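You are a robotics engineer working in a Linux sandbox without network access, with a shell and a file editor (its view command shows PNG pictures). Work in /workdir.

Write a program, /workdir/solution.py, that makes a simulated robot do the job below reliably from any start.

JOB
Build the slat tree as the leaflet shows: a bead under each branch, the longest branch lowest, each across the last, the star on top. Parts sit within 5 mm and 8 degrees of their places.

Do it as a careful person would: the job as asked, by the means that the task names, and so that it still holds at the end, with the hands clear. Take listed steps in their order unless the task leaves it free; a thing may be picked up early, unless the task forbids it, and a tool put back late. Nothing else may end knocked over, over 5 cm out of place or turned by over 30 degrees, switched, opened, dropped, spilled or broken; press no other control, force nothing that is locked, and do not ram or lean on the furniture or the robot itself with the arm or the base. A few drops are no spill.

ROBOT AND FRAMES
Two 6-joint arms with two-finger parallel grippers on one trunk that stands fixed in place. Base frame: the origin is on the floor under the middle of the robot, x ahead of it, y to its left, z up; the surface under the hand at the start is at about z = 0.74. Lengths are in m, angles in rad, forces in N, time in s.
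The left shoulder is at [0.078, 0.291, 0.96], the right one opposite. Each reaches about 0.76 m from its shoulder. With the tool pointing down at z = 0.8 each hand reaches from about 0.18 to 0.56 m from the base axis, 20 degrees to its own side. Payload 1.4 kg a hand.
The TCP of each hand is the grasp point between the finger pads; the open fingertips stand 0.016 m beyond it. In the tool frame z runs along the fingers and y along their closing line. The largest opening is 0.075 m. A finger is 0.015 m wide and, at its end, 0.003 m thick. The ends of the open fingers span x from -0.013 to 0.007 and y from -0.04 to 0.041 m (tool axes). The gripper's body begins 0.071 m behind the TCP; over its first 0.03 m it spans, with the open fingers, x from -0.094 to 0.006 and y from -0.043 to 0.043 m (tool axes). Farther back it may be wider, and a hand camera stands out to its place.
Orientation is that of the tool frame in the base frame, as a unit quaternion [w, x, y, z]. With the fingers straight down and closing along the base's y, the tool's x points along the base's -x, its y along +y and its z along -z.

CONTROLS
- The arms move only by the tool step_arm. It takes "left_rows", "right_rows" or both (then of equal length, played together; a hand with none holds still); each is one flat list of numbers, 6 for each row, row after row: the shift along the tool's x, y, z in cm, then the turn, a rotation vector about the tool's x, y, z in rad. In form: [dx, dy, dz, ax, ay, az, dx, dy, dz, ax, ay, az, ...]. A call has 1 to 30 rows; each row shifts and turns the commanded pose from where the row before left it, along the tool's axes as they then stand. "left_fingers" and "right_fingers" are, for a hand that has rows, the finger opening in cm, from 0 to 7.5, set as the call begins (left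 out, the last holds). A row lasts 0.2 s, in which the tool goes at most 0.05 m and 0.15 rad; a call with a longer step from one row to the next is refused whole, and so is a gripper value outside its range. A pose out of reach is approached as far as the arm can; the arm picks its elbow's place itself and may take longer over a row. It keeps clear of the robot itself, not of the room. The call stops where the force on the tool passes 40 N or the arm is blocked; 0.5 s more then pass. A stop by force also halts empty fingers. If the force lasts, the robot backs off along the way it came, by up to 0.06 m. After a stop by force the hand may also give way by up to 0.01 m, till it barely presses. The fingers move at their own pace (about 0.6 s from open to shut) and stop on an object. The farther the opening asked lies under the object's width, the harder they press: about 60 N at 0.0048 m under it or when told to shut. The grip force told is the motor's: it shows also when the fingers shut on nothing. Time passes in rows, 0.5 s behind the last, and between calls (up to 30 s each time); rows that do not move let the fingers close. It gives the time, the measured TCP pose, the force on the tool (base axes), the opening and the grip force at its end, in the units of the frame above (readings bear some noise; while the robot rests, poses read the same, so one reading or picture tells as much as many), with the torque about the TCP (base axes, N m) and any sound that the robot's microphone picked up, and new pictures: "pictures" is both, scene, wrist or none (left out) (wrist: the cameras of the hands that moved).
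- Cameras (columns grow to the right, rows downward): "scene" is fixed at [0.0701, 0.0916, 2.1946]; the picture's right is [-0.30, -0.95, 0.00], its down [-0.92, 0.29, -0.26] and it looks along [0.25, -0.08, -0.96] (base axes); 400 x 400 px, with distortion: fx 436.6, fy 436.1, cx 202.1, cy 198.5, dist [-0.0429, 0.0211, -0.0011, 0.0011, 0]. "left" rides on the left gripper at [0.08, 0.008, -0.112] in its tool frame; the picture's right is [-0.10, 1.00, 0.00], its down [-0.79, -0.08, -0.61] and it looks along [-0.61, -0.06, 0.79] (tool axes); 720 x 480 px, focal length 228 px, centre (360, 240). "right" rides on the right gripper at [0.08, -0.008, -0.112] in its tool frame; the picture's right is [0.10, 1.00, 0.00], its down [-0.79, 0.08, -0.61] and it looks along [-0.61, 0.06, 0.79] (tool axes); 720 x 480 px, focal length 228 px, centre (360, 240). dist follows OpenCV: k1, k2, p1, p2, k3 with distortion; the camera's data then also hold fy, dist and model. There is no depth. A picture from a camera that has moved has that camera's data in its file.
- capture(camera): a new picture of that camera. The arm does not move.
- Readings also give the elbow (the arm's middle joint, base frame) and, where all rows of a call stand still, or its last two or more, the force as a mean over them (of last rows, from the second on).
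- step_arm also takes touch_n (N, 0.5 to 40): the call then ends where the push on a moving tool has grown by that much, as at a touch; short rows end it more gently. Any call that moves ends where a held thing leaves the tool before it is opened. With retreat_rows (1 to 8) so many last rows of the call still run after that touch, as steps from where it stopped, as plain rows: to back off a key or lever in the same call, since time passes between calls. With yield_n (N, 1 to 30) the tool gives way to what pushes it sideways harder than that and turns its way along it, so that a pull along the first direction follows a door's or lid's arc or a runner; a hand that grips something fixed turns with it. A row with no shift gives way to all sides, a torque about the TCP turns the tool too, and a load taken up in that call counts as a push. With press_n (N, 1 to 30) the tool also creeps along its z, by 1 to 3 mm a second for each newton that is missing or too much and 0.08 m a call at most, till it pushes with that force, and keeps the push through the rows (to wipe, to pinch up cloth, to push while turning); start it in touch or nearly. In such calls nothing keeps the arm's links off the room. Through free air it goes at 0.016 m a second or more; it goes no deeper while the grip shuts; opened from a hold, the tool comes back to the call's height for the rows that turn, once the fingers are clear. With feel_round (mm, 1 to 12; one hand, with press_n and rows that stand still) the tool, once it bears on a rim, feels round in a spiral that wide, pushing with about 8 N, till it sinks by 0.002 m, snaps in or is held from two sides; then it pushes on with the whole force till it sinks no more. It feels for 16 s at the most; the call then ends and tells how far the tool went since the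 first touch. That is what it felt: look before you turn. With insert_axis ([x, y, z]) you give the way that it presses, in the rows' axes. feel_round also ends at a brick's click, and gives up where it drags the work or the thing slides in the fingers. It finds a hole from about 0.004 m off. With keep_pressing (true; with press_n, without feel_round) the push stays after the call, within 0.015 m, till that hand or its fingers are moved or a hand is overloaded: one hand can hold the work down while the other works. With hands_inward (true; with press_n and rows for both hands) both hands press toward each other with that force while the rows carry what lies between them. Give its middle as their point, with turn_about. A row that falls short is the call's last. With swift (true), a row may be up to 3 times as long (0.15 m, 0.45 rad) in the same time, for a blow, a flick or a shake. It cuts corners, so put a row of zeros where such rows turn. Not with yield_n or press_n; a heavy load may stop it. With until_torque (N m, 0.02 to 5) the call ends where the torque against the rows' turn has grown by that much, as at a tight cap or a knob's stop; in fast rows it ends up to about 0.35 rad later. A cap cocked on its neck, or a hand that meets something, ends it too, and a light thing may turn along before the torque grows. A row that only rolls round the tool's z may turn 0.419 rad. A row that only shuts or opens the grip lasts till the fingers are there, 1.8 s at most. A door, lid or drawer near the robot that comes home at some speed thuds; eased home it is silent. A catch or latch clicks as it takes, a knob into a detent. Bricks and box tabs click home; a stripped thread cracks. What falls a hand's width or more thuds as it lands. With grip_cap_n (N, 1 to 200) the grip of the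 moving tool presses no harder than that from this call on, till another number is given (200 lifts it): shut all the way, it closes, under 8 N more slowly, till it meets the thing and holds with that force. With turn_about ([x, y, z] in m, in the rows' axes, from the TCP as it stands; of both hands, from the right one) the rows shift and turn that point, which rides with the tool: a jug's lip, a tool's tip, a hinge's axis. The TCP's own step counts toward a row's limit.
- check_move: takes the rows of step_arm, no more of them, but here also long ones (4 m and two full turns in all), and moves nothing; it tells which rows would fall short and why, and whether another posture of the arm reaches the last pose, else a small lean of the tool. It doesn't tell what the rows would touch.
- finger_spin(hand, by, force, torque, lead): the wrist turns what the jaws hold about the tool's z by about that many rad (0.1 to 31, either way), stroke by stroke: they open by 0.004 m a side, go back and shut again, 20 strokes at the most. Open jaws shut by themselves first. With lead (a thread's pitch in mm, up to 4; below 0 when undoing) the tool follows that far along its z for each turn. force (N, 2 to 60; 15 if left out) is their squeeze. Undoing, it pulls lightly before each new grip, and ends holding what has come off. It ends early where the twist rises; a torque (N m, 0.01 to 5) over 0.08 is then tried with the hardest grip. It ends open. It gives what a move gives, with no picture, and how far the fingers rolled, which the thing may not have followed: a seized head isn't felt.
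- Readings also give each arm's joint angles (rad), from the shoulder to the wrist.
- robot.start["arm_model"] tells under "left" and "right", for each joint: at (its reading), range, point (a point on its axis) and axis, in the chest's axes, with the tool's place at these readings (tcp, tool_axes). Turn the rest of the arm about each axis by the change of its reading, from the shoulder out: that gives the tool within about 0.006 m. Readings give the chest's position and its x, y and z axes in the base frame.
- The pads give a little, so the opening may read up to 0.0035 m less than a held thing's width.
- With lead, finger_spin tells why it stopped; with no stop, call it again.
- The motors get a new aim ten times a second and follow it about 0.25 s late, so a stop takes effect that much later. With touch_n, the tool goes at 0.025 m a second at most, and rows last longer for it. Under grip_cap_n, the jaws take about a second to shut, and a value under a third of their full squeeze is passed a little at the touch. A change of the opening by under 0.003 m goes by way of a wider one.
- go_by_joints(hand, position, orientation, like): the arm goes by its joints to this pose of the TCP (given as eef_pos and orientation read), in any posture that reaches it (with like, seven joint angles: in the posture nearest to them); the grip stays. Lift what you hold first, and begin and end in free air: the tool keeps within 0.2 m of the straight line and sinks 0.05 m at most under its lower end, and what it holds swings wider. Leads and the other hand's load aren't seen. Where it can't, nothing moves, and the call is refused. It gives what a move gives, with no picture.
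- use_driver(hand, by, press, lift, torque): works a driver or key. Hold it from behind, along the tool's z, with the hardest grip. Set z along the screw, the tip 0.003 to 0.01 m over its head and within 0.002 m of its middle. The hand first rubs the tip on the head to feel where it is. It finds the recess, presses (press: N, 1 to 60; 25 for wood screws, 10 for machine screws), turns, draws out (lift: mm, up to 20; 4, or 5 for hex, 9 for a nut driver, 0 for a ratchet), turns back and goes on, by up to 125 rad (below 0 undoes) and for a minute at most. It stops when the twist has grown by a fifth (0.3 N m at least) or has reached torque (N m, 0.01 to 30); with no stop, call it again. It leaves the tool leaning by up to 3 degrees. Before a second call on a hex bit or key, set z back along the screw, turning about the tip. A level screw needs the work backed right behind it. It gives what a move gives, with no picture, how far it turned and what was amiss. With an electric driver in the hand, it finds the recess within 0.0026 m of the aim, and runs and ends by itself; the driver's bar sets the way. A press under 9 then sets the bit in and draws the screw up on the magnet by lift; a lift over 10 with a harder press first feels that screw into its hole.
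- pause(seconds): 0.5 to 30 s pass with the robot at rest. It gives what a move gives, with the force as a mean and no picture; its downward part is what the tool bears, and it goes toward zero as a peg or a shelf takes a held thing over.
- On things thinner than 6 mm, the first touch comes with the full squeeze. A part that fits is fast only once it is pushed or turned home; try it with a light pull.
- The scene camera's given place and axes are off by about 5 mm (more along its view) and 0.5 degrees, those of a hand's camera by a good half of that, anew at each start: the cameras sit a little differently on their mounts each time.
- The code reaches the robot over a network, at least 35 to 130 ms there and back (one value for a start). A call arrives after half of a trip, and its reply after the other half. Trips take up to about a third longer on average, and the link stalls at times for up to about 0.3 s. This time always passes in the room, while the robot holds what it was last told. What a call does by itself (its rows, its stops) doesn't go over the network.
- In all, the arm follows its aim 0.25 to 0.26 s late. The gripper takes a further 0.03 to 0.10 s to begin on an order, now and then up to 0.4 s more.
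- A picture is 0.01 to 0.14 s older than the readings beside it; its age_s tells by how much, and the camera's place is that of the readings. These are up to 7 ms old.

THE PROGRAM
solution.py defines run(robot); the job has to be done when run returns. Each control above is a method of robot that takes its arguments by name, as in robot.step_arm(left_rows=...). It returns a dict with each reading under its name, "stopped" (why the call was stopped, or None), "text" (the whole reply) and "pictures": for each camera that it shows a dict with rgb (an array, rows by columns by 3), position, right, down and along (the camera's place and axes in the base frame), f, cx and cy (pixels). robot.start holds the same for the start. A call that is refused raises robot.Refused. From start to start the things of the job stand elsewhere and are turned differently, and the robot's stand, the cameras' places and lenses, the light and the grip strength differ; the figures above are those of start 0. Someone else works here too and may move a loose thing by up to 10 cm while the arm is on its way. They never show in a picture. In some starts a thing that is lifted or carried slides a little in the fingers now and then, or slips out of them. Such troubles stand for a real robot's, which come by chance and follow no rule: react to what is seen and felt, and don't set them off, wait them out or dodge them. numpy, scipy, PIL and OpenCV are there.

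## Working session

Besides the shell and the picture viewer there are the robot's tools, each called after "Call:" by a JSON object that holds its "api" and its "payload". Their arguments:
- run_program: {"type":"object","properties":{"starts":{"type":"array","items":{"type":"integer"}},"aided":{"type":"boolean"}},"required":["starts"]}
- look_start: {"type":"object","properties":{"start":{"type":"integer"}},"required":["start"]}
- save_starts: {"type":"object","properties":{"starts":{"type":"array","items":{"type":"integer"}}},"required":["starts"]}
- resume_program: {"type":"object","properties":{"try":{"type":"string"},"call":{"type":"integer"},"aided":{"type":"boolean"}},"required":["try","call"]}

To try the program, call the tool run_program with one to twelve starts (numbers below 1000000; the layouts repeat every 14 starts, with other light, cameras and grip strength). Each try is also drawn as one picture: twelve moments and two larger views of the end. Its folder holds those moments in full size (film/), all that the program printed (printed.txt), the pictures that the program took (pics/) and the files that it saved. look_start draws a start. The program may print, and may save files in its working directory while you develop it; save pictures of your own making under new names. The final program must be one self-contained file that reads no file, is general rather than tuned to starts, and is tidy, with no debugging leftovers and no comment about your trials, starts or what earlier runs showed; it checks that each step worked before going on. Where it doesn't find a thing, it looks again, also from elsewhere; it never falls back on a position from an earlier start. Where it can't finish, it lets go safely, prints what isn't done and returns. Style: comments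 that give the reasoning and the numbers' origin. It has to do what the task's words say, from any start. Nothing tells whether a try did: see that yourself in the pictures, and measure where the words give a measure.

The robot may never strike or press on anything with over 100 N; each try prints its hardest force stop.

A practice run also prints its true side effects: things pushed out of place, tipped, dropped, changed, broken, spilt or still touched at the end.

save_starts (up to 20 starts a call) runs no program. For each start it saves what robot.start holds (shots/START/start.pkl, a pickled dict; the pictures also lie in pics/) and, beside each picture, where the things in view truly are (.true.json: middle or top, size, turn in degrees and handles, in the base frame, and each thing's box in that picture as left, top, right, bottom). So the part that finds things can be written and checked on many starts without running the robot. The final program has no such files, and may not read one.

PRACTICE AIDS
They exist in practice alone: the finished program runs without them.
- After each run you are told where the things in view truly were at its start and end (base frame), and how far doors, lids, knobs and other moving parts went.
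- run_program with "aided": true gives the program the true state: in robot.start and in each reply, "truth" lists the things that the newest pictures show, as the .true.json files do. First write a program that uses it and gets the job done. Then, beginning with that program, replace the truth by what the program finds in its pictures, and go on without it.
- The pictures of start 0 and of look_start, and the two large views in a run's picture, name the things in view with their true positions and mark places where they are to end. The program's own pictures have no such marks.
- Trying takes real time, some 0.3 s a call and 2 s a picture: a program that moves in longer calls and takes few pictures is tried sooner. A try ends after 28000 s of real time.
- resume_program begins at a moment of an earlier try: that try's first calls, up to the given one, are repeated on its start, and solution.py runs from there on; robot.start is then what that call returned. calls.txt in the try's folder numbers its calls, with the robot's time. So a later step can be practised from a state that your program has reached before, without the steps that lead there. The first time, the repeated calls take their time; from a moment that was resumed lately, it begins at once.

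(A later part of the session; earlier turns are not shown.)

```bash
cd /workdir && cat src/h_build.py
```

```text
# ---------------------------------------------------------------- building

ENTRY = 0.012  # three times the trunk's taper: by then a part is on, or plainly held up
LIGHT_GRIP = 4  # N: ten times the weight of a part
MAX_STEPS, MAX_MISHAPS = 120, 20
# Where to look for a thing that is missing: beside the robot's shelf first, which the survey sees worst.
LOOKOUTS = [(x, side * y) for x in (0.17, 0.45, 0.68) for y in (0.52, 0.3, 0.08) for side in (-1, 1)]


class Builder(Rig):
    def __init__(self, robot):
        super().__init__(robot)
        self.tree = []  # the stand and what is mounted on it, from below
        self.cleared = []  # parts that were taken out of another's way
        self.outlooks = []  # places from which things were inspected

    def seat(self):
        """Where the next part of the leaflet goes."""
        shape, stand = KIT[len(self.tree)], self.tree[0]
        if shape is TRUNK:
            return Seat(stand, shape, (STAND_HEIGHT + TRUNK_LENGTH) / 2 - STAND_DEPTH, STAND_DEPTH, [0])
        trunk, stack = self.tree[1], self.tree[2:]
        foot = STAND_DEPTH - TRUNK_LENGTH / 2 + sum(part.shape.height for part in stack)
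        turns = [yaw_of(part.guess) for part in stack if part.shape is not BEAD]
        if shape is BEAD:
            turns = [0]
        elif shape is STAR:  # the leaflet shows it in line with the longest branch
            turns = turns[:1]
        else:
            turns = [turns[-1] + math.pi / 2] if turns else [0, math.pi / 2]
        return Seat(trunk, shape, foot + shape.height / 2, TRUNK_LENGTH / 2 - foot, turns)

    # Looking

    def inspect(self, arm, points, distance, slope, *left_out):
        """A view of these points, as a list (empty where this arm has none): from a new place, with little hidden."""
        def drawback(tool):
            shown = unhidden((tool @ arm.mount)[:3, 3], circle(0.12, 0) + points.mean(0), hand_pieces(tool, OPEN, False))
            return sum(norm(tool[:3, 3] - place) < 0.05 for place in self.outlooks) - shown.mean()

        hiders = [piece for thing in self.scene.things if thing not in left_out for piece in thing.pieces()]
        tools = islice(self.viewpoints(arm, points, hiders, self.room(), distance, slope), 20)
        for tool in sorted(tools, key=drawback)[:4:3]:
            self.outlooks.append(tool[:3, 3])
            with suppress(Mishap):
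                self.arrive(arm, [tool], OPEN)
                return self.look(arm)
        return []

    def nearest_arms(self, xy):
        return sorted((arm for arm in self.arms if not arm.held), key=lambda arm: norm(arm.foot[:2] - xy))

    def looks_at(self, points, distance, slope, *left_out):
        """Views of these points, as they are asked for: from where both hands are, then from nearer by each free one."""
        yield self.look(*sorted(self.arms, key=lambda arm: norm(arm.tool[:3, 3] - points.mean(0))))
        for arm in self.nearest_arms(points.mean(0)[:2]):
            yield self.inspect(arm, points, distance, slope, *left_out)

    def search(self, count, places=()):
        """Look till so many parts are known: from both sides at the likely places, then all over the table."""
        looks = [(arm, xy) for xy in places for arm in self.nearest_arms(xy)]
        for arm, xy in looks + [(self.nearest_arms(xy)[0], xy) for xy in LOOKOUTS]:
            if len(self.scene.parts) < min(count, len(KIT)):
                spot = circle(0.02, TABLE_Z + 0.02, 6) + [*xy, 0]
                for view in self.inspect(arm, spot, 0.28, 55 * DEG, *self.scene.parts):
                    self.scene.notice(view, self.tree)
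                    SHOW('search', [view], [], [])

    def lose(self, part, xy):
        self.scene.parts.remove(part)
        self.scene.lost_at.append(xy)

    def see_stand(self):
        """The stand's turn shows only in its small hole, so that is measured from near."""
        for stand in self.tree:
            hole = apply(stand.T, STAND.rims[1][0])
            views = first(self.inspect(arm, hole, 0.2, 65 * DEG, stand) for arm in self.nearest_arms(stand.xy))
            LOG('stand before', yaw_of(stand.T) / DEG)
            self.scene.best_turn(stand, views or [])
            self.scene.lay(stand)
            SHOW('stand', views, [stand], []) if views else 0

    def see_loose(self, arm, part):
        """Measure a part anew, right before the hand goes down to it."""
        view = self.look(arm)[0]
        marks = match([view], [part], self.scene.things, [part.loosen(0.003, 0.05, 0.0005)], (8, 4, 2, 2))
        SHOW('before', [view], [part], marks)
        self.scene.lay(part)
        if not borne_out(marks, part):
            self.lose(part, part.xy)
            raise Mishap(f"the {part.shape.name} is no longer where it was")

    def see_held(self, arm):
        """Measure how a part sits in the fingers. If it has slid far, other first guesses are tried."""
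        view, part = self.look(arm)[0], arm.held
        if not arm.holds():
            arm.held = None
            self.lose(part, arm.tool[:2, 3])
            raise Mishap(f"the {part.shape.name} has slipped out")
        results, before = [], part.local
        for x, z, turn in sorted(product((0, -0.007, 0.007), (0, -0.007, 0.007), (0, -0.3, 0.3)), key=np.count_nonzero):
            part.expect(pose(rot_y(turn), PAD + [x, 0, z]) @ pose(p=-PAD) @ before).loosen(0.004, 0.1, 0.003, 0.1)
            marks = match([view], [part], [], [part], (10, 6, 3, 2, 2))
            score = agreement(marks, part)[0]
            results.append((score - 0.05 * np.count_nonzero([x, z, turn]), score > 0.55, part.local))
            if score > 0.65:  # nearly all true fits show more than that
                break
        _, seen, local = max(results, key=lambda result: result[0])
        tilt = 0.02 if part.shape is BEAD else 0.05  # a bead's outline tells little about its tilt
        part.expect(local if seen else before).loosen(0.003, tilt, 0.003, tilt)
        SHOW('held', [view], [part], marks)
        LOG('in hand', len(results), (local[:3, 3] - before[:3, 3]) * 1e3, rotvec(local[:3, :3] @ before[:3, :3].T) / DEG)
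        return seen

    def fit_tree(self, views, *more):
        """Measure the tree, which wobbles and slides a little at each touch, as the first view sees it."""
        stand, *others = parts = [*self.tree, *more]
        free = views[1:] + [self.scene.lay(stand).loosen(0.004, 0.02, 0.0007, 0.003), *others]
        marks = match(views, parts, self.scene.things, free, (8, 4, 2, 2))
        SHOW('tree', views, self.tree[:2] + list(more), marks) if views else 0
        return marks

    def find_tree(self):
        """Look for a tree that is not where it was; tells whether it is found."""
        stand, before = self.tree[0], self.tree[0].T
        for views in self.looks_at(circle(0.05, TABLE_Z + 0.08, 6) + [*stand.xy, 0], 0.32, 45 * DEG, *self.tree):
            if views:
                stand.expect(seek_tree(views, self.tree))
                marks = self.fit_tree(views)
                if agreement(marks, self.tree[:2][-1])[0] > 0.45:
                    return True
                stand.expect(before)
        return False

    def see_top(self):
        """Whether the part that was mounted last is seen on its seat."""
        part = self.tree[-1]
        for views in self.looks_at(apply(part.T, part.shape.corners), 0.25, 20 * DEG, *self.tree):
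            if borne_out(self.fit_tree(views), part) and norm((part.local - part.guess)[:3, 3]) < 0.005:
                return True
            part.expect(part.guess, part.spread)
        return False

    # Handling

    def take(self, plan):
        _, part, grip, _ = plan
        arm, opening = grip.arm, grip.opening(part.T, self.room(part))
        self.arrive(arm, grip.approach(part.T), opening)
        self.see_loose(arm, part)
        high, over, tool = grip.approach(part.T)
        try:
            self.glide(arm, over, tool)
            self.settle(arm, tool)
            self.grip(arm, SHUT)
            LOG('width', arm.now.opening, grip.width)
            if not -0.006 < arm.now.opening - grip.width < 0.001:  # the pads give by up to 3.5 mm
                raise arm.mishap(tool, f"missed the {part.shape.name}")
            part.attach(Estimate().expect(arm.tool))
            arm.held, arm.width, arm.tries = part, grip.width, 0
        finally:
            if not arm.held:
                self.lose(part, part.xy)
                self.release(arm, opening)
            self.glide(arm, over, high)

    def put(self, plan):
        _, part, grip, goal = plan
        arm, opening = grip.arm, grip.opening(goal, self.room())
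        self.arrive(arm, grip.approach(goal))
        seen = self.see_held(arm)
        grip.local = part.local
        high, over, tool = grip.approach(goal)
        try:
            if not seen:  # held lightly, it gives way in the fingers if it touches down early
                self.grip(arm, SHUT, LIGHT_GRIP)
            self.glide(arm, over, tool)
            self.settle(arm, tool)
            self.release(arm, opening)
            part.parent = None
            self.scene.lay(part.expect(arm.tool @ grip.local))
        finally:
            if not seen:
                self.lose(part, part.xy)
                self.release(arm, opening)
            self.glide(arm, over, high)

    def push(self, plan):
        """Drag or swing a part with the shut fingertips; where it has got to is looked for afterward."""
        _, part, tip, way = plan
        arm, last = tip.arm, (way[-1] - way[-2])[:3, 3]
        self.arrive(arm, [perch(tip.tool(T)) for T in way], SHUT)
        self.see_loose(arm, part)
        # Aimed 2.5 mm too low, the tip presses with some 4 N. Its play in a hole and the arm's give take 6 mm of the way.
        way = [part.T, *way[1:], shifted(way[-1], 0.006 * last / norm(last))]
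        hover, tools = raised(tip.tool(part.T), HOVER), [raised(tip.tool(T), part.T[2, 3] - T[2, 3] - 0.0025) for T in way]
        self.lose(part, way[-1][:2, 3])
        try:
            self.glide(arm, hover)
            self.settle(arm, hover)
            self.glide(arm, tools[0], pace=0.1)
            LOG('tip down', (arm.tool - tools[0])[:3, 3] * 1e3, arm.now.force)
            self.glide(arm, *tools[1:], pace=0.12)
            LOG('pulled', (arm.tool - tools[-1])[:3, 3] * 1e3, arm.now.force, 'goal', way[-2][:3, 3] * 1e3, yaw_of(way[-2]) / DEG)
        finally:
            self.glide(arm, raised(arm.tool, HOVER), perch(arm.tool))

    def watch(self, plan, seat, drop):
        """Post the other hand's camera where it sees part and trunk meet, across the carrying hand's view."""
        _, part, grip, local = plan
        arm, watcher = grip.arm, self.other(grip.arm)
        way = [grip.tool(seat.pose(local, above)) for above in (seat.slide + HOVER, seat.slide + ARRIVAL, (seat.slide + drop) / 2, drop)]
        swept = [piece for tool in way + [backed(way[-1], RETREAT)] for piece in arm.pieces(arm.motors_for(tool)[0])]
        mouth = seat.pose(local, seat.slide - part.shape.height / 2)[:3, 3]
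        points = mouth + np.outer(np.linspace(0, 0.06, 7) if part.shape is TRUNK else np.linspace(-0.008, 0.006, 7), UP)
        hiders = hand_pieces(way[0], grip.width) + [piece for f in self.scene.fixtures for piece in f.pieces()]
        room = Room([t for t in self.scene.things if t is not part], swept + arm.pieces())
        for tool in self.viewpoints(watcher, points, hiders, room, 0.22, 25 * DEG):
            if abs(tool[:3, 1] @ way[0][:3, 1]) < 0.8:
                return self.travel(watcher, tool, OPEN)
        LOG('NO WATCH')
        return self.rest(watcher)

    def measure(self, plan, seat, above):
        """How far the held part's lower end is off its way, so far above the seat: shift, and turn in rad."""
        _, part, grip, local = plan
        for again in (False, True):
            if again and not self.see_held(grip.arm):
                raise Mishap(f"the {part.shape.name} can't be seen in the fingers")
            marks = self.fit_tree(self.look(grip.arm, self.other(grip.arm)), part)
            if agreement(marks, part)[0] > 0.5:
                break
        if above > seat.slide and max(agreement(marks, p)[0] for p in (seat.base, self.tree[-1])) < 0.3:
            self.find_tree()
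            raise Mishap(f"the {seat.base.shape.name} is no longer where it was")
        grip.local, goal = part.local, seat.pose(local, above)
        low = -np.sign(goal[2, 2]) * part.shape.height / 2 * UP
        shift, turn = apply(part.T, low) - apply(goal, low), rotvec(part.T[:3, :3] @ goal[:3, :3].T)
        LOG('off', above - seat.slide, shift * 1e3, turn / DEG, grip.arm.now.force)
        return shift, norm(turn[:2] if part.shape is BEAD else turn)

    def enter(self, plan, seat):
        """Line the part up by both cameras and feed its first bit; tells whether it went on."""
        _, part, grip, local = plan
        # The taper takes up 2.8 mm. Friction leaves a random 1 to 2 mm of each correction, so
        # the demand is eased from one correction to the next.
        for within in np.linspace(0.0012, 0.0024, 7):
            self.glide(grip.arm, grip.tool(seat.pose(local, seat.slide + HOVER)))
            shift, turn = self.measure(plan, seat, seat.slide + HOVER)
            if norm(seat.base.T[:2, 2]) > 3.5 * DEG:  # twice what its play allows: something pushes the trunk
                return False
            if norm(shift[:2]) < within and turn < 2 * DEG:
                break
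            self.correct(grip.arm, shift)
        self.glide(grip.arm, grip.tool(seat.pose(local, seat.slide - ENTRY)), pace=0.08)
        shift, turn = self.measure(plan, seat, seat.slide - ENTRY)
        return norm(shift[:2]) < 0.006 and shift[2] < ENTRY - 0.005 and turn < 8 * DEG

    def right_trunk(self, plan, seat):
        """Its play lets the trunk's top lean by up to 7 mm. Set upright by the star, it stays so by the stack's friction."""
        arm = plan.grip.arm
        for again in range(5):
            lean = TRUNK_LENGTH * seat.base.T[:3, 2] * [1, 1, 0]
            LOG('lean', lean * 1e3)
            if norm(lean) < 0.002:
                break
            self.correct(arm, lean * bool(again))
            self.glide(arm, shifted(plan.grip.tool(seat.pose(plan.goal, seat.slide - ENTRY)), -lean))
            self.measure(plan, seat, seat.slide - ENTRY)

    def lower(self, plan, seat, drop):
        """Bring a part that has entered to where it is let go, 35 mm at a time, unless it binds."""
        _, part, grip, local = plan
        if part.shape is BEAD:  # held lightly, it follows the trunk instead of binding on it
            self.grip(grip.arm, SHUT, LIGHT_GRIP)
        if part.shape is STAR:
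            self.right_trunk(plan, seat)
        start, end = seat.slide - ENTRY, drop - 0.004 * (part.shape in (TRUNK, STAR))  # these are pressed home with some 5 N
        for above in np.linspace(start, end, 2 + int(abs(start - end) / 0.035))[1:]:
            tool = grip.tool(seat.pose(local, above))
            self.glide(grip.arm, tool, pace=0.2)
            LOG('down', above, (grip.arm.tool - tool)[:3, 3] * 1e3, grip.arm.now.force, grip.arm.now.opening)
            if grip.arm.tool[2, 3] > tool[2, 3] + 0.008:
                break

    def mount(self, plan, seat):
        _, part, grip, local = plan
        arm, drop = grip.arm, seat.recall(seat.drop, grip, local)
        arm.tries += 1
        self.watch(plan, seat, drop)
        self.travel(arm, grip.tool(seat.pose(local, seat.slide + ARRIVAL)))
        self.measure(plan, seat, seat.slide + ARRIVAL)
        entered = False
        try:
            if self.enter(plan, seat):
                entered = part.shape is not TRUNK  # that stands only once it is home
                self.lower(plan, seat, drop)
                entered = entered or self.measure(plan, seat, 0)[0][2] < 0.005
        except Mishap as mishap:
            print(f"{part.shape.name}: {mishap}")
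        if arm.holds() and not entered:
            self.glide(arm, raised(arm.tool, HOVER + 0.003), grip.tool(seat.pose(local, seat.slide + ARRIVAL)), pace=0.1)
            raise Mishap(f"the {part.shape.name} did not go on")
        self.release(arm, grip.width + RELEASE)
        self.tree.append(seat.fill(part, local))
        self.glide(arm, backed(arm.tool, RETREAT))
        # What was seen to be on the trunk can't have left it, so it is enough that the tree still stands.
        if not (self.see_top() or (entered and self.find_tree())):
            self.lose(self.tree.pop(), seat.base.xy)
            raise Mishap(f"the {part.shape.name} is not on its seat")

    # The job

    def step(self):
        """Do the next thing that the leaflet's next part needs."""
        for arm in self.arms:
            if arm.held:
                return self.deliver(arm, self.seat())
        places, self.scene.lost_at = self.scene.lost_at, []
        self.search(len(self.scene.parts) + len(places), places)
        seat = self.seat()
        parts = sorted((p for p in self.scene.all(seat.shape) if p not in self.tree), key=lambda p: norm(p.xy - seat.base.xy))
        if not parts:
            self.scene.lost_at.append(seat.base.xy)
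            raise Mishap(f"no {seat.shape.name} is to be seen")
        plan = cheapest(plan_mount(self, p, p.T, seat) for p in parts) or first(plan_shift(self, p, p.T, seat) for p in parts)
        if plan:
            LOG('take', plan.part.shape.name, plan.grip.arm.name, lean_of(plan.grip.tool(plan.part.T)) / DEG, plan.cost)
            return self.take(plan)
        plan = first(planner(self, p) for planner in (plan_drag, plan_turn) for p in parts)
        if plan:
            LOG('push', plan.part.shape.name, plan.grip.arm.name)
            return self.push(plan)
        plan = first(plan_shift(self, p, p.T, None) for p in self.neighbours(parts[0]))
        self.lose(parts[0], parts[0].xy)
        if not plan:
            raise Mishap(f"no hand gets at the {seat.shape.name}")
        LOG('clear', plan.part.shape.name)
        self.cleared.append(plan.part)
        return self.take(plan)

    def neighbours(self, part):
        """The loose parts that may hem this one in and have not been put aside yet, nearest first."""
        near = [p for p in self.scene.parts if p not in [part, *self.tree, *self.cleared] and norm(p.xy - part.xy) < 0.25]
        return sorted(near, key=lambda p: norm(p.xy - part.xy))

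    def deliver(self, arm, seat):
        """Mount what a hand holds, or put it down: for a better grip, or because its turn has not come."""
        part, seen = arm.held, self.see_held(arm)
        grip, due = Grip(arm, part.shape, part.local, arm.width), part.shape is seat.shape
        if part.shape is TRUNK and arm.tries:
            self.see_stand()
        plan = due and seen and arm.tries < 4 and plan_mount(self, part, part.T, seat, grip)
        if plan:
            LOG('mount', part.shape.name, plan.cost)
            return self.mount(plan, seat)
        plan = (due and plan_shift(self, part, part.T, seat, grip)) or plan_shift(self, part, part.T, None, grip)
        if not plan:
            raise Mishap(f"there is no place to put the {part.shape.name} down")
        LOG('put', part.shape.name, plan.cost)
        return self.put(plan)

    def build(self):
        self.survey()
        self.search(len(KIT))
        self.tree, mishaps = self.scene.all(STAND), 0
        self.see_stand()
        for _ in range(MAX_STEPS):
            if 0 < len(self.tree) < len(KIT) and mishaps < MAX_MISHAPS:
                try:
                    self.step()
                except (Mishap, self.robot.Refused) as mishap:
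                    print(f"Trying again: {mishap}")
                    LOG('MISHAP', mishap)
                    mishaps += 1

    def finish(self):
        """Put down what is still held and take both hands clear."""
        for arm in sorted(self.arms, key=lambda arm: not arm.held):
            try:
                if arm.holds():
                    part = arm.held
                    plan = plan_shift(self, part, part.T, None, Grip(arm, part.shape, part.local, arm.width))
                    if plan:
                        self.put(plan)
                self.rest(arm)
            except (Mishap, self.robot.Refused) as mishap:
                print(f"The {arm.name} arm stays where it is: {mishap}")


def run(robot):
    builder = Builder(robot)
    try:
        builder.build()
    except Exception as error:  # whatever it is, the hands still have to let go and get clear
        print(f"Giving up: {error!r}")
        LOG(__import__('traceback').format_exc())
    builder.finish()
    left = [shape.name for shape in KIT[len(builder.tree):]]
    print("Not mounted: " + ", ".join(left) if left else "The tree is built.")
```

```bash
cd /workdir && cat src/g_plan.py
```

```text
# ---------------------------------------------------------------- planning

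PAD = np.array([-0.002, 0, 0.008])  # the middle of the pads' last 15 mm, in tool axes
FLOOR_GAP = 0.002  # under the fingertips at a grip
LIFT = 0.016  # straight up from the table: clears a tray's rim
ARRIVAL, HOVER = 0.02, 0.007  # between a part and the tip or hole, when it arrives and when it is lined up
RELEASE, RETREAT = 0.012, 0.045  # how far the fingers open, and then draw back, at the tree
MAX_DROP = 0.072  # a part may slide down the trunk's last bit: from under a hand's width it lands softly
LEANS = np.array([-40, -28, -15, 0, 15, 28, 36, 42, 47, 52, 58, 64]) * DEG


def pinches(shape, T):
    """Where two fingers can hold a part: middle, closing line (its own axes) and width."""
    x, y, z = np.eye(3)
    if shape is BEAD:
        level = math.atan2(T[2, 0], -T[2, 1])
        turns = np.arange(0, 180, 15) * DEG if abs(T[2, 2]) > 0.97 else [level]
        return [(0 * z, rot_z(turn) @ x, BEAD_WIDTH) for turn in turns]
    if shape is STAR:  # on its faces, or on its two side points
        return [(0.004 * z, y, STAR_WIDTH), (0.011 * z, x, 0.055)]
    if shape is TRUNK:
        return [(along * z, line, TRUNK_WIDTH) for along in np.linspace(-0.04, 0.04, 5) for line in (x, y)]
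    # Held 28 mm from its hole, a branch keeps the trunk clear of the gripper's body.
    end = shape.length / 2 - BRANCH_POINT - 0.006
    return [(side * along * x, y, BRANCH_WIDTH) for along in {min(end, 0.028), min(end, 0.05), end} for side in (-1, 1)]


def symmetries(shape):
    """The turns that leave a part looking the same."""
    flips = [np.eye(3)] if shape is STAR else [np.eye(3), rot_x(math.pi)]
    return [pose(rot_z(turn) @ flip) for flip in flips for turn in np.arange(0, 6.28, shape.period or 15 * DEG)]


def raised(T, by):
    return shifted(T, by * UP)


def backed(tool, by):
    return shifted(tool, -by * tool[:3, 2])


def lean_of(tool):
    return math.atan2(-tool[2, 0], -tool[2, 2])


def strain(arm, *tools):
    """A cost that grows as these poses near the arm's limits (infinite beyond them) or poses that have failed."""
    cost = 0
    for tool in tools:
        room = arm.motors_for(tool)[1]
        if room < 0.025:
            return math.inf
        failures = sum(norm((tool - T) * [0.1, 0.1, 0.1, 1]) < 0.025 for T in arm.failed)  # 25 mm or 10 degrees
        cost = max(cost, 0.08 / room + 0.3 * failures)
    return cost


class Grip:
    """A way for an arm to hold a part; local is the part's pose in tool axes."""

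    def __init__(self, arm, shape, local, width, cost=0.0):
        self.arm, self.shape, self.local, self.width, self.cost = arm, shape, local, width, cost

    def tool(self, T):
        return T @ inv(self.local)

    def rise(self, T):
        """How much higher the fingers have to be to clear what the part lies on; infinite if the camera is too low."""
        tool, floor = self.tool(T), apply(T, self.shape.corners)[:, 2].min()
        rise = max(0, floor + FLOOR_GAP - lowest(finger_pieces(tool, self.width + 0.01)))
        return rise if lowest(body_pieces(tool)) + rise > TABLE_Z + TRAY_FLOOR + 0.004 else math.inf

    def squeeze(self, opening):
        """A cost for fingers that pass the part closely."""
        return 40 * max(0, self.width + 0.02 - opening)

    def approach(self, T):
        """The tool's poses on its way to the part, the grip last."""
        tool = raised(self.tool(T), min(self.rise(T), 0.004))
        return [backed(raised(tool, LIFT), 0.04 if self.shape is STAR else 0.025), raised(tool, LIFT), tool]

    def opening(self, T, room):
        """The widest opening with which the hand gets at the part past its neighbours, or None."""
        way = self.approach(T)
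        if (strain(self.arm, *way) < math.inf and room.clear(self.arm.links(way[-1]), 0.015)
                and room.clear(finger_pieces(way[-1], self.width), 0.0015)  # or they would pinch a tray's rim too
                and all(room.clear(body_pieces(tool), 0.006) for tool in way[::-1])):
            for spare in (0.022, 0.015, 0.009):
                opening = min(self.width + spare, OPEN)
                if all(room.clear(finger_pieces(tool, opening), margin)
                       for tool, margin in zip(way[::-1], (spare / 6, spare / 6, 0.006))):
                    return opening
        return None


def grips(arms, shape, T):
    """All grips on a part at this pose that are in reach and keep the hand off the floor."""
    found = []
    for (middle, line, width), sign in product(pinches(shape, T), (-1, 1)):
        across = sign * T[:3, :3] @ line
        if abs(across[2]) > 0.5:
            continue
        level = rot_z(math.atan2(-across[0], across[1])) @ rot_x(math.asin(across[2]))
        for lean in LEANS:
            R = level @ hand_axes(0, lean)
            tool = pose(R, apply(T, middle) - R @ PAD)
            costs = {arm: strain(arm, tool) for arm in arms}
            rise = Grip(None, shape, inv(tool) @ T, width).rise(T) if min(costs.values()) < math.inf else math.inf
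            if rise < 0.008:  # half of the pads' length
                found += [Grip(arm, shape, inv(raised(tool, rise)) @ T, width, cost + 10 * norm(middle) + 10 * width)
                          for arm, cost in costs.items() if cost < math.inf]
    return found


class Seat:
    """A part's place in the tree: its poses there, and how far it slides along the trunk to get there."""

    def __init__(self, base, shape, height, slide, turns):
        self.base, self.shape, self.slide = base, shape, slide
        self.locals = [pose(rot_z(turn), height * UP) @ S for turn in turns for S in symmetries(shape)]
        self.known = {}

    def pose(self, local, above=0.0):
        return self.base.T @ raised(local, above)

    def fill(self, part, local):
        """Let a part ride on the seat's base. Trunk and holes have about 0.6 mm of play, which allows some 2 degrees."""
        play = [0.02, 0.02, 0.02, 0.002, 0.002, 0.001] if self.shape is TRUNK else [0.015, 0.015, 0.03, 4e-4, 4e-4, 7e-4]
        part.parent = self.base
        return part.expect(pose(rot_z(yaw_of(local)), local[:3, 3]), play)

    def recall(self, method, grip, local, *more):
        """Many grips end in the same hand pose; each of these is worked out only once."""
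        key = method, grip.arm, *grip.tool(local).round(3).flat
            self.known[key] = method(grip, local, *more)

    def strain(self, grip, local):
        """The cost of reaching the seat with this grip; infinite where it can't."""
        high, low = (grip.tool(self.pose(local, above)) for above in (self.slide + ARRIVAL, 0))
        between_fingers = self.shape.kind == "branch" and grip.local[2, 3] < PAD[2]
        if between_fingers or low[2, 2] > 0.3 or lean_of(low) < 0:
            return math.inf
        return strain(grip.arm, high, low, backed(low, RETREAT))

    def drop(self, grip, local, room):
        """How far above the seat the hand has to let go; infinite where that is too far."""
        reached = math.inf
        for above in np.linspace(self.slide + HOVER, 0, 2 + int(self.slide / 0.008)):
            tool = grip.tool(self.pose(local, above))
            fingers = finger_pieces(tool, grip.width + RELEASE)
            rest = body_pieces(tool) + hand_pieces(backed(tool, RETREAT), grip.width + RELEASE) + grip.arm.links(tool)
            if not (room.clear(fingers, 0.0005) and room.clear(rest, 0.004) and lowest(rest) > TABLE_Z + 0.01):
                break
            reached = above
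        allowed = 0 if self.shape in (TRUNK, STAR) else min(max(self.slide - 0.025, 0), MAX_DROP)
        return reached if reached <= allowed else math.inf


Plan = namedtuple("Plan", "cost part grip goal")


def cheapest(plans):
    return min(filter(None, plans), key=lambda plan: plan.cost, default=None)


def first(plans):
    return next(filter(None, plans), None)


def plan_mount(rig, part, T, seat, held=None):
    """The best way to take the part from pose T into the tree, or None; the goal is its pose on the seat's base."""
    room = rig.room(part)
    options = []
    for grip, local in product([held] if held else grips(rig.arms, part.shape, T), seat.locals):
        cost = seat.recall(seat.strain, grip, local)
        if cost < (2.0 if held else 1.0):  # leaves some degrees for lining up
            options.append((grip.cost + cost + abs(lean_of(grip.tool(seat.pose(local))) - 45 * DEG), grip, local))
    openings, best = {held: OPEN}, Plan(math.inf, part, None, None)
    for cost, grip, local in sorted(options, key=lambda option: option[0]):
        if cost > best.cost - 0.2:
            break
        if openings.get(grip, True):
            cost += 3 * seat.recall(seat.drop, grip, local, room)
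            if cost < best.cost and grip not in openings:
                openings[grip] = grip.opening(T, room)
            if openings.get(grip):
                best = cheapest([best, Plan(cost + grip.squeeze(openings[grip]), part, grip, local)])
    return best if best.grip else None


def open_grips(arms, shape, T, room):
    """The grips that get past the neighbours, each with its cost, about the cheapest first."""
    for grip in sorted(grips(arms, shape, T), key=lambda grip: grip.cost):
        opening = grip.opening(T, room)
        if opening:
            yield grip, grip.cost + grip.squeeze(opening)


def free_poses(rig, part):
    """Random poses in which the part can be put down well clear of the other things, each with either side up."""
    scene, shape, random = rig.scene, part.shape, np.random.default_rng(0)
    stand = scene.all(STAND)[0]
    rooms = rig.room(part), rig.room(part, stand)
    flips = [S for S in symmetries(shape) if S[0, 0] > 0.999]
    for n in range(1500):
        # On the stand's rim a bead lies high enough for a flat grip, which takes it all down the trunk.
        high = shape is BEAD and n % 2
        xy = stand.xy + 0.044 * rot_z(random.uniform(0, 6.28))[:2, 0] if high else random.uniform((0.25, -0.5), (0.62, 0.5))
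        T = lying(shape, n % 2 if shape is STAR else 0, random.uniform(0, 6.28), xy, scene.floor(xy, shape))
        if scene.on_table(xy) and rooms[high].clear(shape.pieces(T), 0.015):
            yield [T @ S for S in flips]


def plan_shift(rig, part, T, seat, held=None):
    """The best way to put the part down at a goal from which either hand can mount it (if there is a seat), or None."""
    def put_downs():
        for goals in free_poses(rig, part) if takes else ():
            options = [Plan(cost + strain(grip.arm, grip.tool(goal)) + norm(goal[:2, 3] - T[:2, 3]), part, grip, goal)
                       for (grip, cost), goal in product(takes, goals) if grip.tool(goal)[2, 2] < 0]
            for plan in sorted(options, key=lambda plan: plan.cost)[:3]:
                opening = plan.grip.rise(plan.goal) < 0.004 and plan.grip.opening(plan.goal, room)
                if opening:
                    yield plan._replace(cost=plan.cost + plan.grip.squeeze(opening))
                    break

    room = rig.room(part)
    takes = [(held, 0)] if held else list(islice(open_grips(rig.arms, part.shape, T, room), 24))
    if not seat:
        return first(put_downs())
    pairs = ((plan, plan_mount(rig, part, plan.goal, seat)) for plan in islice(put_downs(), 80))
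    return cheapest(islice((plan._replace(cost=plan.cost + onward.cost) for plan, onward in pairs if onward), 6))


def perch(tool):
    """Where the fingertips wait before and after a push."""
    return backed(raised(tool, HOVER), ARRIVAL)


def tips(arms, shape, T, point, sink):
    """Poses, as grips, that set a corner of the shut fingertips at a point, or into a hole there; the best first."""
    found = []
    for yaw, lean, roll in product(np.arange(0, 360, 15) * DEG, np.arange(25, 61, 5) * DEG, np.arange(0, 360, 20) * DEG):
        R = hand_axes(yaw, lean) @ rot_z(roll)
        corner, *sides = FINGER_LINE[[3, 1, 4] if R[2, 0] < 0 else [4, 3, 5]] * [1, 0, 1] @ R.T
        slope = min((side - corner)[2] / norm(side - corner) for side in sides)
        if slope > 0.33:
            tool = pose(R, point - corner - sink * 0.007 * slope * UP)  # in a hole it sinks by about 7 mm times this sine
            found += [Grip(arm, shape, inv(tool) @ T, 0, strain(arm, tool, perch(tool)) - 3 * slope) for arm in arms]
    return sorted((tip for tip in found if tip.cost < math.inf), key=lambda tip: tip.cost)


def passable(tip, way, room, margin=0.002):
    """A part's poses on a way, as far as the shut hand can follow them, and come and leave there."""
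    def free(T):
        return all(strain(tip.arm, tool) < math.inf and lowest(body_pieces(tool)) > TABLE_Z + 0.014
                   and room.clear(finger_pieces(tool, SHUT), margin)
                   and room.clear(body_pieces(tool) + tip.arm.links(tool), 0.006)
                   for tool in (tip.tool(T), perch(tip.tool(T))))

    return list(takewhile(free, way))


def drag_gap(shape, T, room):
    """The distance that a pushed part's core keeps from other things: 8 mm, or less if it starts near them."""
    return np.clip(room.clearance(shape.core.pieces(T)) - 0.002, 0, 0.008)


def drag_way(rig, shape, T, room, longest):
    """The poses on the best free way over the table to a place where the part can be gripped."""
    gap = drag_gap(shape, T, room)
    queue, tried, best = [(0, [(0, 0)])], set(), []
    while queue and queue[0][0] < longest:
        length, cells = heapq.heappop(queue)
        if cells[-1] not in tried:
            tried.add(cells[-1])
            way = [shifted(T, rot_z(yaw_of(T)) @ [*cell, 0] * 0.012) for cell in cells]
            if length and not (rig.scene.on_table(way[-1][:2, 3], 0) and room.clear(shape.core.pieces(way[-1]), gap)):
                continue
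            for _, cost in islice(open_grips(rig.arms, shape, way[-1], room), 3 * (length > 0.02)):
                if length + 0.1 * max(0, cost - 1.1) < longest:  # an easy grip is worth some centimetres more
                    longest, best = length + 0.1 * max(0, cost - 1.1), way
            for step in product((-1, 0, 1), repeat=2):
                heapq.heappush(queue, (length + 0.012 * norm(step), cells + [tuple(np.add(cells[-1], step))]))
    return best


def plan_drag(rig, part):
    """For a part that no hand can grip: a pull by its hole toward a better place (the goal is its way), or None."""
    shape, T, room = part.shape, part.T, rig.room(part)
    hooks = tips(rig.arms, shape, T, T[:3, 3] + shape.height / 2 * UP, True) if shape.rims and abs(T[2, 2]) > 0.9 else []
    margins = 0.002, -0.001  # if need be, the fingers use the millimetre by which a rim is taken too thick
    hooks = [hook for hook in hooks if passable(hook, [T], room, margins[-1])]
    way = drag_way(rig, shape, T, room, 0.6)[:22] if hooks else []  # over 0.25 m, it turns by a few degrees only
    best = Plan(0, part, None, [T])
    for margin, hook in product(margins, hooks):
        if passable(hook, way[len(best.goal):][:1], room, margin):
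            best = max(best, Plan(hook.cost, part, hook, passable(hook, way, room, margin)), key=lambda plan: len(plan.goal))
    return best if best.grip else None


def plan_turn(rig, part):
    """For a long part that can't be dragged either: a push at one end that swings it to a better place, or None."""
    shape, T, room = part.shape, part.T, rig.room(part)
    half = T[:3, 2] * TRUNK_LENGTH / 2 if shape is TRUNK else T[:3, 0] * shape.length / 2
    gap, itself = drag_gap(shape, T, room), Room([part])
    for angle, end in product(np.array([35, -35, 25, -25, 15, -15]) * DEG, (half, -half) if half.any() else ()):
        # Pushed three quarters of the way out, a slat turns about a point halfway out on its other side.
        spot, pivot = T[:3, 3] + 0.75 * end, T[:3, 3] - 0.5 * end
        swings = [pose(rot_z(share * angle), pivot) @ pose(p=-pivot) for share in np.linspace(0.2, 1, 5)]
        if all(room.clear(shape.core.pieces(S @ T), gap) for S in swings) and drag_way(rig, shape, swings[-1] @ T, room, 0.1):
            ahead = np.sign(angle) * np.cross(UP, end) / norm(end)
            for behind in (0.014, 0.02, 0.026):  # a leaning finger meets the top edge some 10 mm before its tip would
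                way = [T] + between(T, shifted(T, apply(swings[-1], spot) - spot + (behind - 0.01) * ahead), 0.012)
                for tip in tips(rig.arms, shape, T, spot - (shape.width / 2 + behind) * ahead, False):
                    if itself.clear(hand_pieces(tip.tool(T), SHUT), 0.002) and len(passable(tip, way, room)) == len(way):
                        return Plan(tip.cost, part, tip, way)
    return None
```

```bash
cd /workdir && cat src/f_move.py
```

```text
# ---------------------------------------------------------------- moving

FRICTION_LAG = np.array([1.1, 4.2, 2.5, 11, 9.5, 10]) / 1000  # rad by which each motor trails its aim
LEAD = FRICTION_LAG + [BACKLASH, 0, 0, 0, 0, 0]
ROW_SHIFT, ROW_TURN = 0.04, 0.12  # four fifths of what a row may go
SHUT, OPEN = 0.0, 0.075
REARMOST = 0.1  # the hand stays ahead of the shoulders: what is behind them was not surveyed
BEARING = 7.5  # N upward; on the way down, friction alone reads as up to 6 N
# Hand poses (x, y, z, yaw toward the middle, lean) that show the whole table and turn every
# joint widely. They stay over the tallest loose part and short of the leaflet.
SURVEY = ((0.30, 0.17, 0.98, 0, 0), (0.37, 0.25, 0.99, 0, 10), (0.29, 0.42, 0.97, 0, 0),
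          (0.47, 0.45, 1.00, 20, 20), (0.48, 0.30, 0.97, 70, 5), (0.45, 0.14, 1.00, 80, 40),
          (0.50, 0.15, 1.00, 0, 40), (0.45, 0.14, 0.88, 35, 30), (0.50, 0.33, 0.90, 0, 20),
          (0.36, 0.42, 0.91, -70, 15), (0.26, 0.28, 0.95, 80, 0))


class Room:
    """The obstacles about an arm."""

    def __init__(self, things, pieces=()):
        pieces = [piece for thing in things for piece in thing.pieces()] + list(pieces)
        self.solids = [(solid, inv(T), apply(T, solid.dots)) for solid, T in pieces]
        self.low = np.array([dots.min(0) for _, _, dots in self.solids])
        self.high = np.array([dots.max(0) for _, _, dots in self.solids])

    def clearance(self, pieces, enough=0.02, stop=0.0):
        """The pieces' least distance from the obstacles, as far as it lies between stop and enough."""
        least = enough
        for solid, T in pieces:
            dots = apply(T, solid.dots)
            gaps = np.maximum(self.low - dots.max(0), dots.min(0) - self.high).max(1)
            for k in np.flatnonzero(gaps < least):
                other, back, its_dots = self.solids[k]
                least = min(least, other.clearance(apply(back, dots)), solid.clearance(apply(inv(T), its_dots)))
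                if least < stop:
                    return least
        return least

    def clear(self, pieces, margin):
        return self.clearance(pieces, margin, margin) >= margin


def lowest(pieces):
    return min((solid.corners @ T[2, :3]).min() + T[2, 3] for solid, T in pieces)


def apart(a, b):
    """About how far the hand goes between two postures: each joint's turn times its usual lever."""
    return norm((b - a) * [0.55, 0.45, 0.4, 0.25, 0.2, 0.12])


def joint_line(a, b):
    """Postures from a (left out) to b, the hand going about 12 mm from one to the next."""
    return list(np.linspace(a, b, 2 + int(apart(a, b) / 0.012))[1:])


def route(arm, goal, room, berth):
    """The corners of a way to a posture that gives everything a berth (less near its ends), or None.

    From both ends, straight legs are tried toward random postures till they meet.
    """
    def free(q):
        margin = min(berth, *(gap + 0.12 * apart(q, end) for end, gap in ends))
        pieces, tool = arm.pieces(q), arm.frames(q)[-1]
        return (lowest(pieces) > TABLE_Z + TRAY_FLOOR + margin and apart(arm.solve(tool)[0], q) < 1e-3
                and tool[0, 3] > REARMOST and arm.body_room(q) > tightest and room.clear(pieces, margin))

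    def grow(ways, to):
        way = min(ways, key=lambda way: apart(way[-1], to) + 0.05 * len(way))
        line = joint_line(way[-1], to)
        steps = list(takewhile(free, line))
        if len(steps) < len(line):
            steps = steps[:-2]
        ways.append(way + steps[-1:])
        return ways[-1]

    start, random = arm.now.q, np.random.default_rng(0)
    ends = [(q, min(room.clearance(arm.pieces(q), stop=-1), lowest(arm.pieces(q)) - TABLE_Z - TRAY_FLOOR) - 0.003)
            for q in (start, goal)]
    tightest = min(0, arm.body_room(start), arm.body_room(goal)) - 0.002
    sides = [[start]], [[goal]]
    for n, spread in enumerate(np.linspace(0, 1, 200) ** 0.5 if room.clear(arm.pieces(goal), 0) else ()):
        via = start + (goal - start) * random.uniform() + 0.7 * spread * (random.normal(size=6) - [0, 1, 0, 0, 0, 0])
        here = grow(sides[n % 2], via.clip(arm.limits[:, 0] + 0.02, arm.limits[:, 1] - 0.02))
        there = grow(sides[1 - n % 2], here[-1])
        if apart(here[-1], there[-1]) < 1e-6:
            rest, corners = (here + there[-2::-1])[::-1 if n % 2 else 1], []
            while len(rest) > 1:  # leave out needless corners
                rest = rest[next(k for k in range(len(rest) - 1, 0, -1)
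                                 if k == 1 or all(map(free, joint_line(rest[0], rest[k])))):]
                corners.append(rest[0])
            return corners
    return None


class Rig:
    """Moves both arms by their true, calibrated poses, and takes their pictures."""

    def __init__(self, robot):
        self.robot, self.scene = robot, Scene()
        self.arms = [Arm(name, robot.start) for name in ("left", "right")]

    def other(self, arm):
        return self.arms[arm is self.arms[0]]

    def read(self, reply):
        for arm in self.arms:
            arm.now = Posture(arm, reply, arm.now)
            arm.now.lag = arm.solve(arm.aim)[0] - arm.now.q

    def play(self, ways, fingers=None, **options):
        """One call through these postures for each arm. Each joint is aimed ahead by its friction and backlash."""
        aims = {arm: arm.aim for arm in ways}
        for arm, way in ways.items():
            rows, last = [], arm.now.q
            for q in way:
                arm.heading, last = np.clip(arm.heading + (q - last) / (FRICTION_LAG / 2 + 0.001), -1, 1), q
                aim = shifted(arm.frames(q + LEAD * arm.heading)[-1], arm.trim)
                step, aims[arm] = inv(aims[arm]) @ aim, aim
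                arm.trim *= math.exp(-norm(step[:3, 3]) / 0.25)  # 0.25 m away, it says little
                rows += np.r_[100 * step[:3, 3], rotvec(step[:3, :3])].tolist()
            options[arm.name + "_rows"] = rows or [0.0] * (6 if fingers is None else 24)
            if fingers is not None:
                options[arm.name + "_fingers"] = 100 * min(fingers, OPEN)
        reply = self.robot.step_arm(**options)
        for arm in ways:
            arm.aim = aims[arm]
        self.read(reply)
        LOG('HEARD', reply.get('heard')) if reply.get('heard') else 0
        if reply["stopped"] or any(norm(arm.aim - arm.now.read) > 0.12 or norm((arm.aim - arm.now.read)[:3, 3]) > 0.025
                                   for arm in ways):
            for arm in ways:
                self.hold_still(arm)
            raise arm.mishap(arm.true_frames(last)[-1], reply["stopped"] or "fell short of its way")
        return reply

    def hold_still(self, arm):
        """At the start or after a stop, only a move to a stated pose tells what is commanded: the one where the tool is."""
        arm.aim, arm.trim = arm.now.read, np.zeros(3)
        x, y, z, w = Rotation.from_matrix(arm.aim[:3, :3]).as_quat()
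        self.read(self.robot.go_by_joints(hand=arm.name, position=arm.aim[:3, 3].tolist(),
                                          orientation=[w, x, y, z], like=np.insert(arm.now.q, 2, 0).tolist()))

    def relax(self, arm):
        """Where the tool rests farther off its aim than friction explains, as after a load, aim where it is."""
        off = inv(arm.aim) @ arm.now.read
        if norm(off[:3, 3]) > 0.009 or norm(rotvec(off[:3, :3])) > 0.03:
            self.hold_still(arm)

    def grip(self, arm, opening, force=200):
        self.play({arm: []}, opening, grip_cap_n=force)

    def release(self, arm, opening):
        """Open the fingers, anew if a stop halts them."""
        arm.held = None
        for _ in range(3):
            with suppress(Mishap):
                self.grip(arm, opening)
                break
        self.relax(arm)

    def follow(self, ways, pace=1.0, fingers=None):
        """Go along finely spaced postures, starting and ending gently."""
        courses = {}
        for arm, way in ways.items():
            way = np.array([arm.now.q, *way])
            tools = [arm.frames(q)[-1] for q in way]
            rows = [max(norm(B[:3, 3] - A[:3, 3]) / ROW_SHIFT, norm(B[:3, :3] - A[:3, :3]) / 2 ** 0.5 / ROW_TURN) + 1e-9
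                    for A, B in zip(tools, tools[1:])]
            courses[arm] = way, np.r_[0, np.cumsum(rows)] / pace
        longest = max(rows[-1] for _, rows in courses.values())
        calls = math.ceil(longest / 26)
        count = math.ceil(longest / calls) + min(4, math.ceil(2 * longest))
        speeds = np.minimum(np.minimum(np.arange(count) + 1, np.arange(count)[::-1] + 0.5), 4)
        for call in range(calls):
            shares = (call + np.cumsum(speeds) / speeds.sum()) / calls
            self.play({arm: np.array([np.interp(shares * rows[-1], rows, joint) for joint in way.T]).T
                       for arm, (way, rows) in courses.items()}, fingers)

    def glide(self, arm, *tools, pace=0.25):
        """Move the tool along straight lines through these poses."""
        way = [arm.motors_for(T) for A, B in zip((arm.tool, *tools), tools) for T in between(A, B, 0.005)]
        if way[-1][1] < 0:
            raise arm.mishap(tools[-1], "can't reach a pose")
        self.follow({arm: [q for q, leeway in way if leeway >= 0]}, pace)

    def correct(self, arm, miss):
        """Learn from a miss in free air: half of it is a steady offset, the rest is chance."""
        arm.trim = np.clip(arm.trim - miss / 2, -0.009, 0.009)

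    def settle(self, arm, tool):
        """Take up what friction and sag leave, till the pads are within 1.7 mm of their place and bear on nothing."""
        for left in range(4, -1, -1):
            miss, bears = apply(arm.tool, PAD) - apply(tool, PAD), arm.now.force[2] > BEARING
            LOG('settle', miss * 1e3, arm.now.force)
            if not bears and norm(miss) < (0.0017 if left else 0.004):
                return
            if bears:
                tool = raised(tool, 0.0015)
            else:
                self.correct(arm, miss)
            self.glide(arm, tool)
        raise arm.mishap(tool, "is held up")

    def room(self, *left_out, more=()):
        left_out = [*left_out, *(arm.held for arm in self.arms)]
        return Room([thing for thing in self.scene.things if thing not in left_out], more)

    def travel(self, arm, tool, fingers=math.nan, may_ask=True):
        """Go to a pose through free air, round whatever is in the way; the other arm may be asked to leave."""
        self.relax(arm)
        if fingers < arm.now.opening - 0.001:  # the way is gone with the narrower opening
            self.grip(arm, fingers)
        for berth, pace, ask in ((0.025, 1, False), (0.012, 0.4, False), (0.012, 0.4, may_ask)):
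            if ask:
                self.rest(self.other(arm), may_ask=False)
            corners = route(arm, arm.motors_for(tool)[0], self.room(more=self.other(arm).pieces()), berth)
            if corners:
                break
        else:
            raise arm.mishap(tool, "has no free way")
        for q in corners:
            self.follow({arm: joint_line(arm.now.q, q)}, pace * (0.7 if arm.held else 1.0))
        if fingers > arm.now.opening + 0.001:
            self.grip(arm, fingers)

    def rest(self, arm, may_ask=True):
        self.travel(arm, pose(hand_axes(0, 15 * DEG), [0.3, 0.42 * arm.side, 0.98]), may_ask=may_ask)

    def arrive(self, arm, way, fingers=math.nan):
        """Travel to the first of these poses; if the other arm is near any of them, it goes to its rest first."""
        room = Room([], self.other(arm).pieces())
        if not all(room.clear(arm.pieces(arm.motors_for(T)[0]), 0.04) for T in way):
            self.rest(self.other(arm))
        self.travel(arm, way[0], fingers)

    def look(self, *arms):
        """A view from each of these hands, at rest."""
        reply = self.play({arm: [] for arm in arms}, pictures="wrist")
        views = [View(arm, reply["pictures"][arm.name], self.other(arm)) for arm in arms]
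        for view in views:
            if view.arm.held:
                view.arm.held.parent = view
        return views

    def viewpoints(self, arm, points, hiders, room, distance, slope):
        """Free hand poses that show the points, nearest to that distance and downward slope first."""
        target, options = points.mean(0), []
        for yaw, farther, steeper, up in product(np.arange(-180, 180, 20) * DEG, (0, 0.05, 0.12, 0.2),
                                                 np.array([0, -12, 15]) * DEG, np.array([15, 32, 48]) * DEG):
            # "up" is the target's angle from the fingers' direction; the fingertips are at 30 degrees.
            R = hand_axes(yaw, math.pi / 2 - slope - steeper - up)
            eye = target - (distance + farther) * (rot_z(yaw) @ rot_y(slope + steeper))[:, 0]
            tool = pose(R, eye - R @ arm.mount[:3, 3])
            q, spare = arm.motors_for(tool)
            if spare > 0.08 and tool[0, 3] > REARMOST + 0.02:
                options.append((8 * farther + 2 * abs(steeper) + 0.3 * norm(q - arm.now.q), q, tool, eye))
        for _, q, tool, eye in sorted(options, key=lambda option: option[0]):
            hand = hand_pieces(tool, OPEN)
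            if (lowest(hand) > TABLE_Z + 0.03 and unhidden(eye, points, hiders + hand_pieces(tool, OPEN, False)).mean() > 0.8
                    and room.clear(arm.pieces(q) + hand, 0.03)):
                yield tool

    def survey(self):
        views = [View(arm, self.robot.start["pictures"][arm.name], self.other(arm)) for arm in self.arms]
        for arm in self.arms:
            self.hold_still(arm)
        for n, (x, y, z, yaw, lean) in enumerate(SURVEY):
            goals = {arm: pose(hand_axes(-arm.side * yaw * DEG, lean * DEG), [x, arm.side * y, z]) for arm in self.arms}
            # Open and nearly shut fingers hide different parts of the table.
            self.follow({arm: joint_line(arm.now.q, arm.motors_for(T)[0]) for arm, T in goals.items()},
                        fingers=OPEN if n % 3 == 1 else 0.01)
            views += self.look(*self.arms)
        self.scene.chart(views, self.arms)
```

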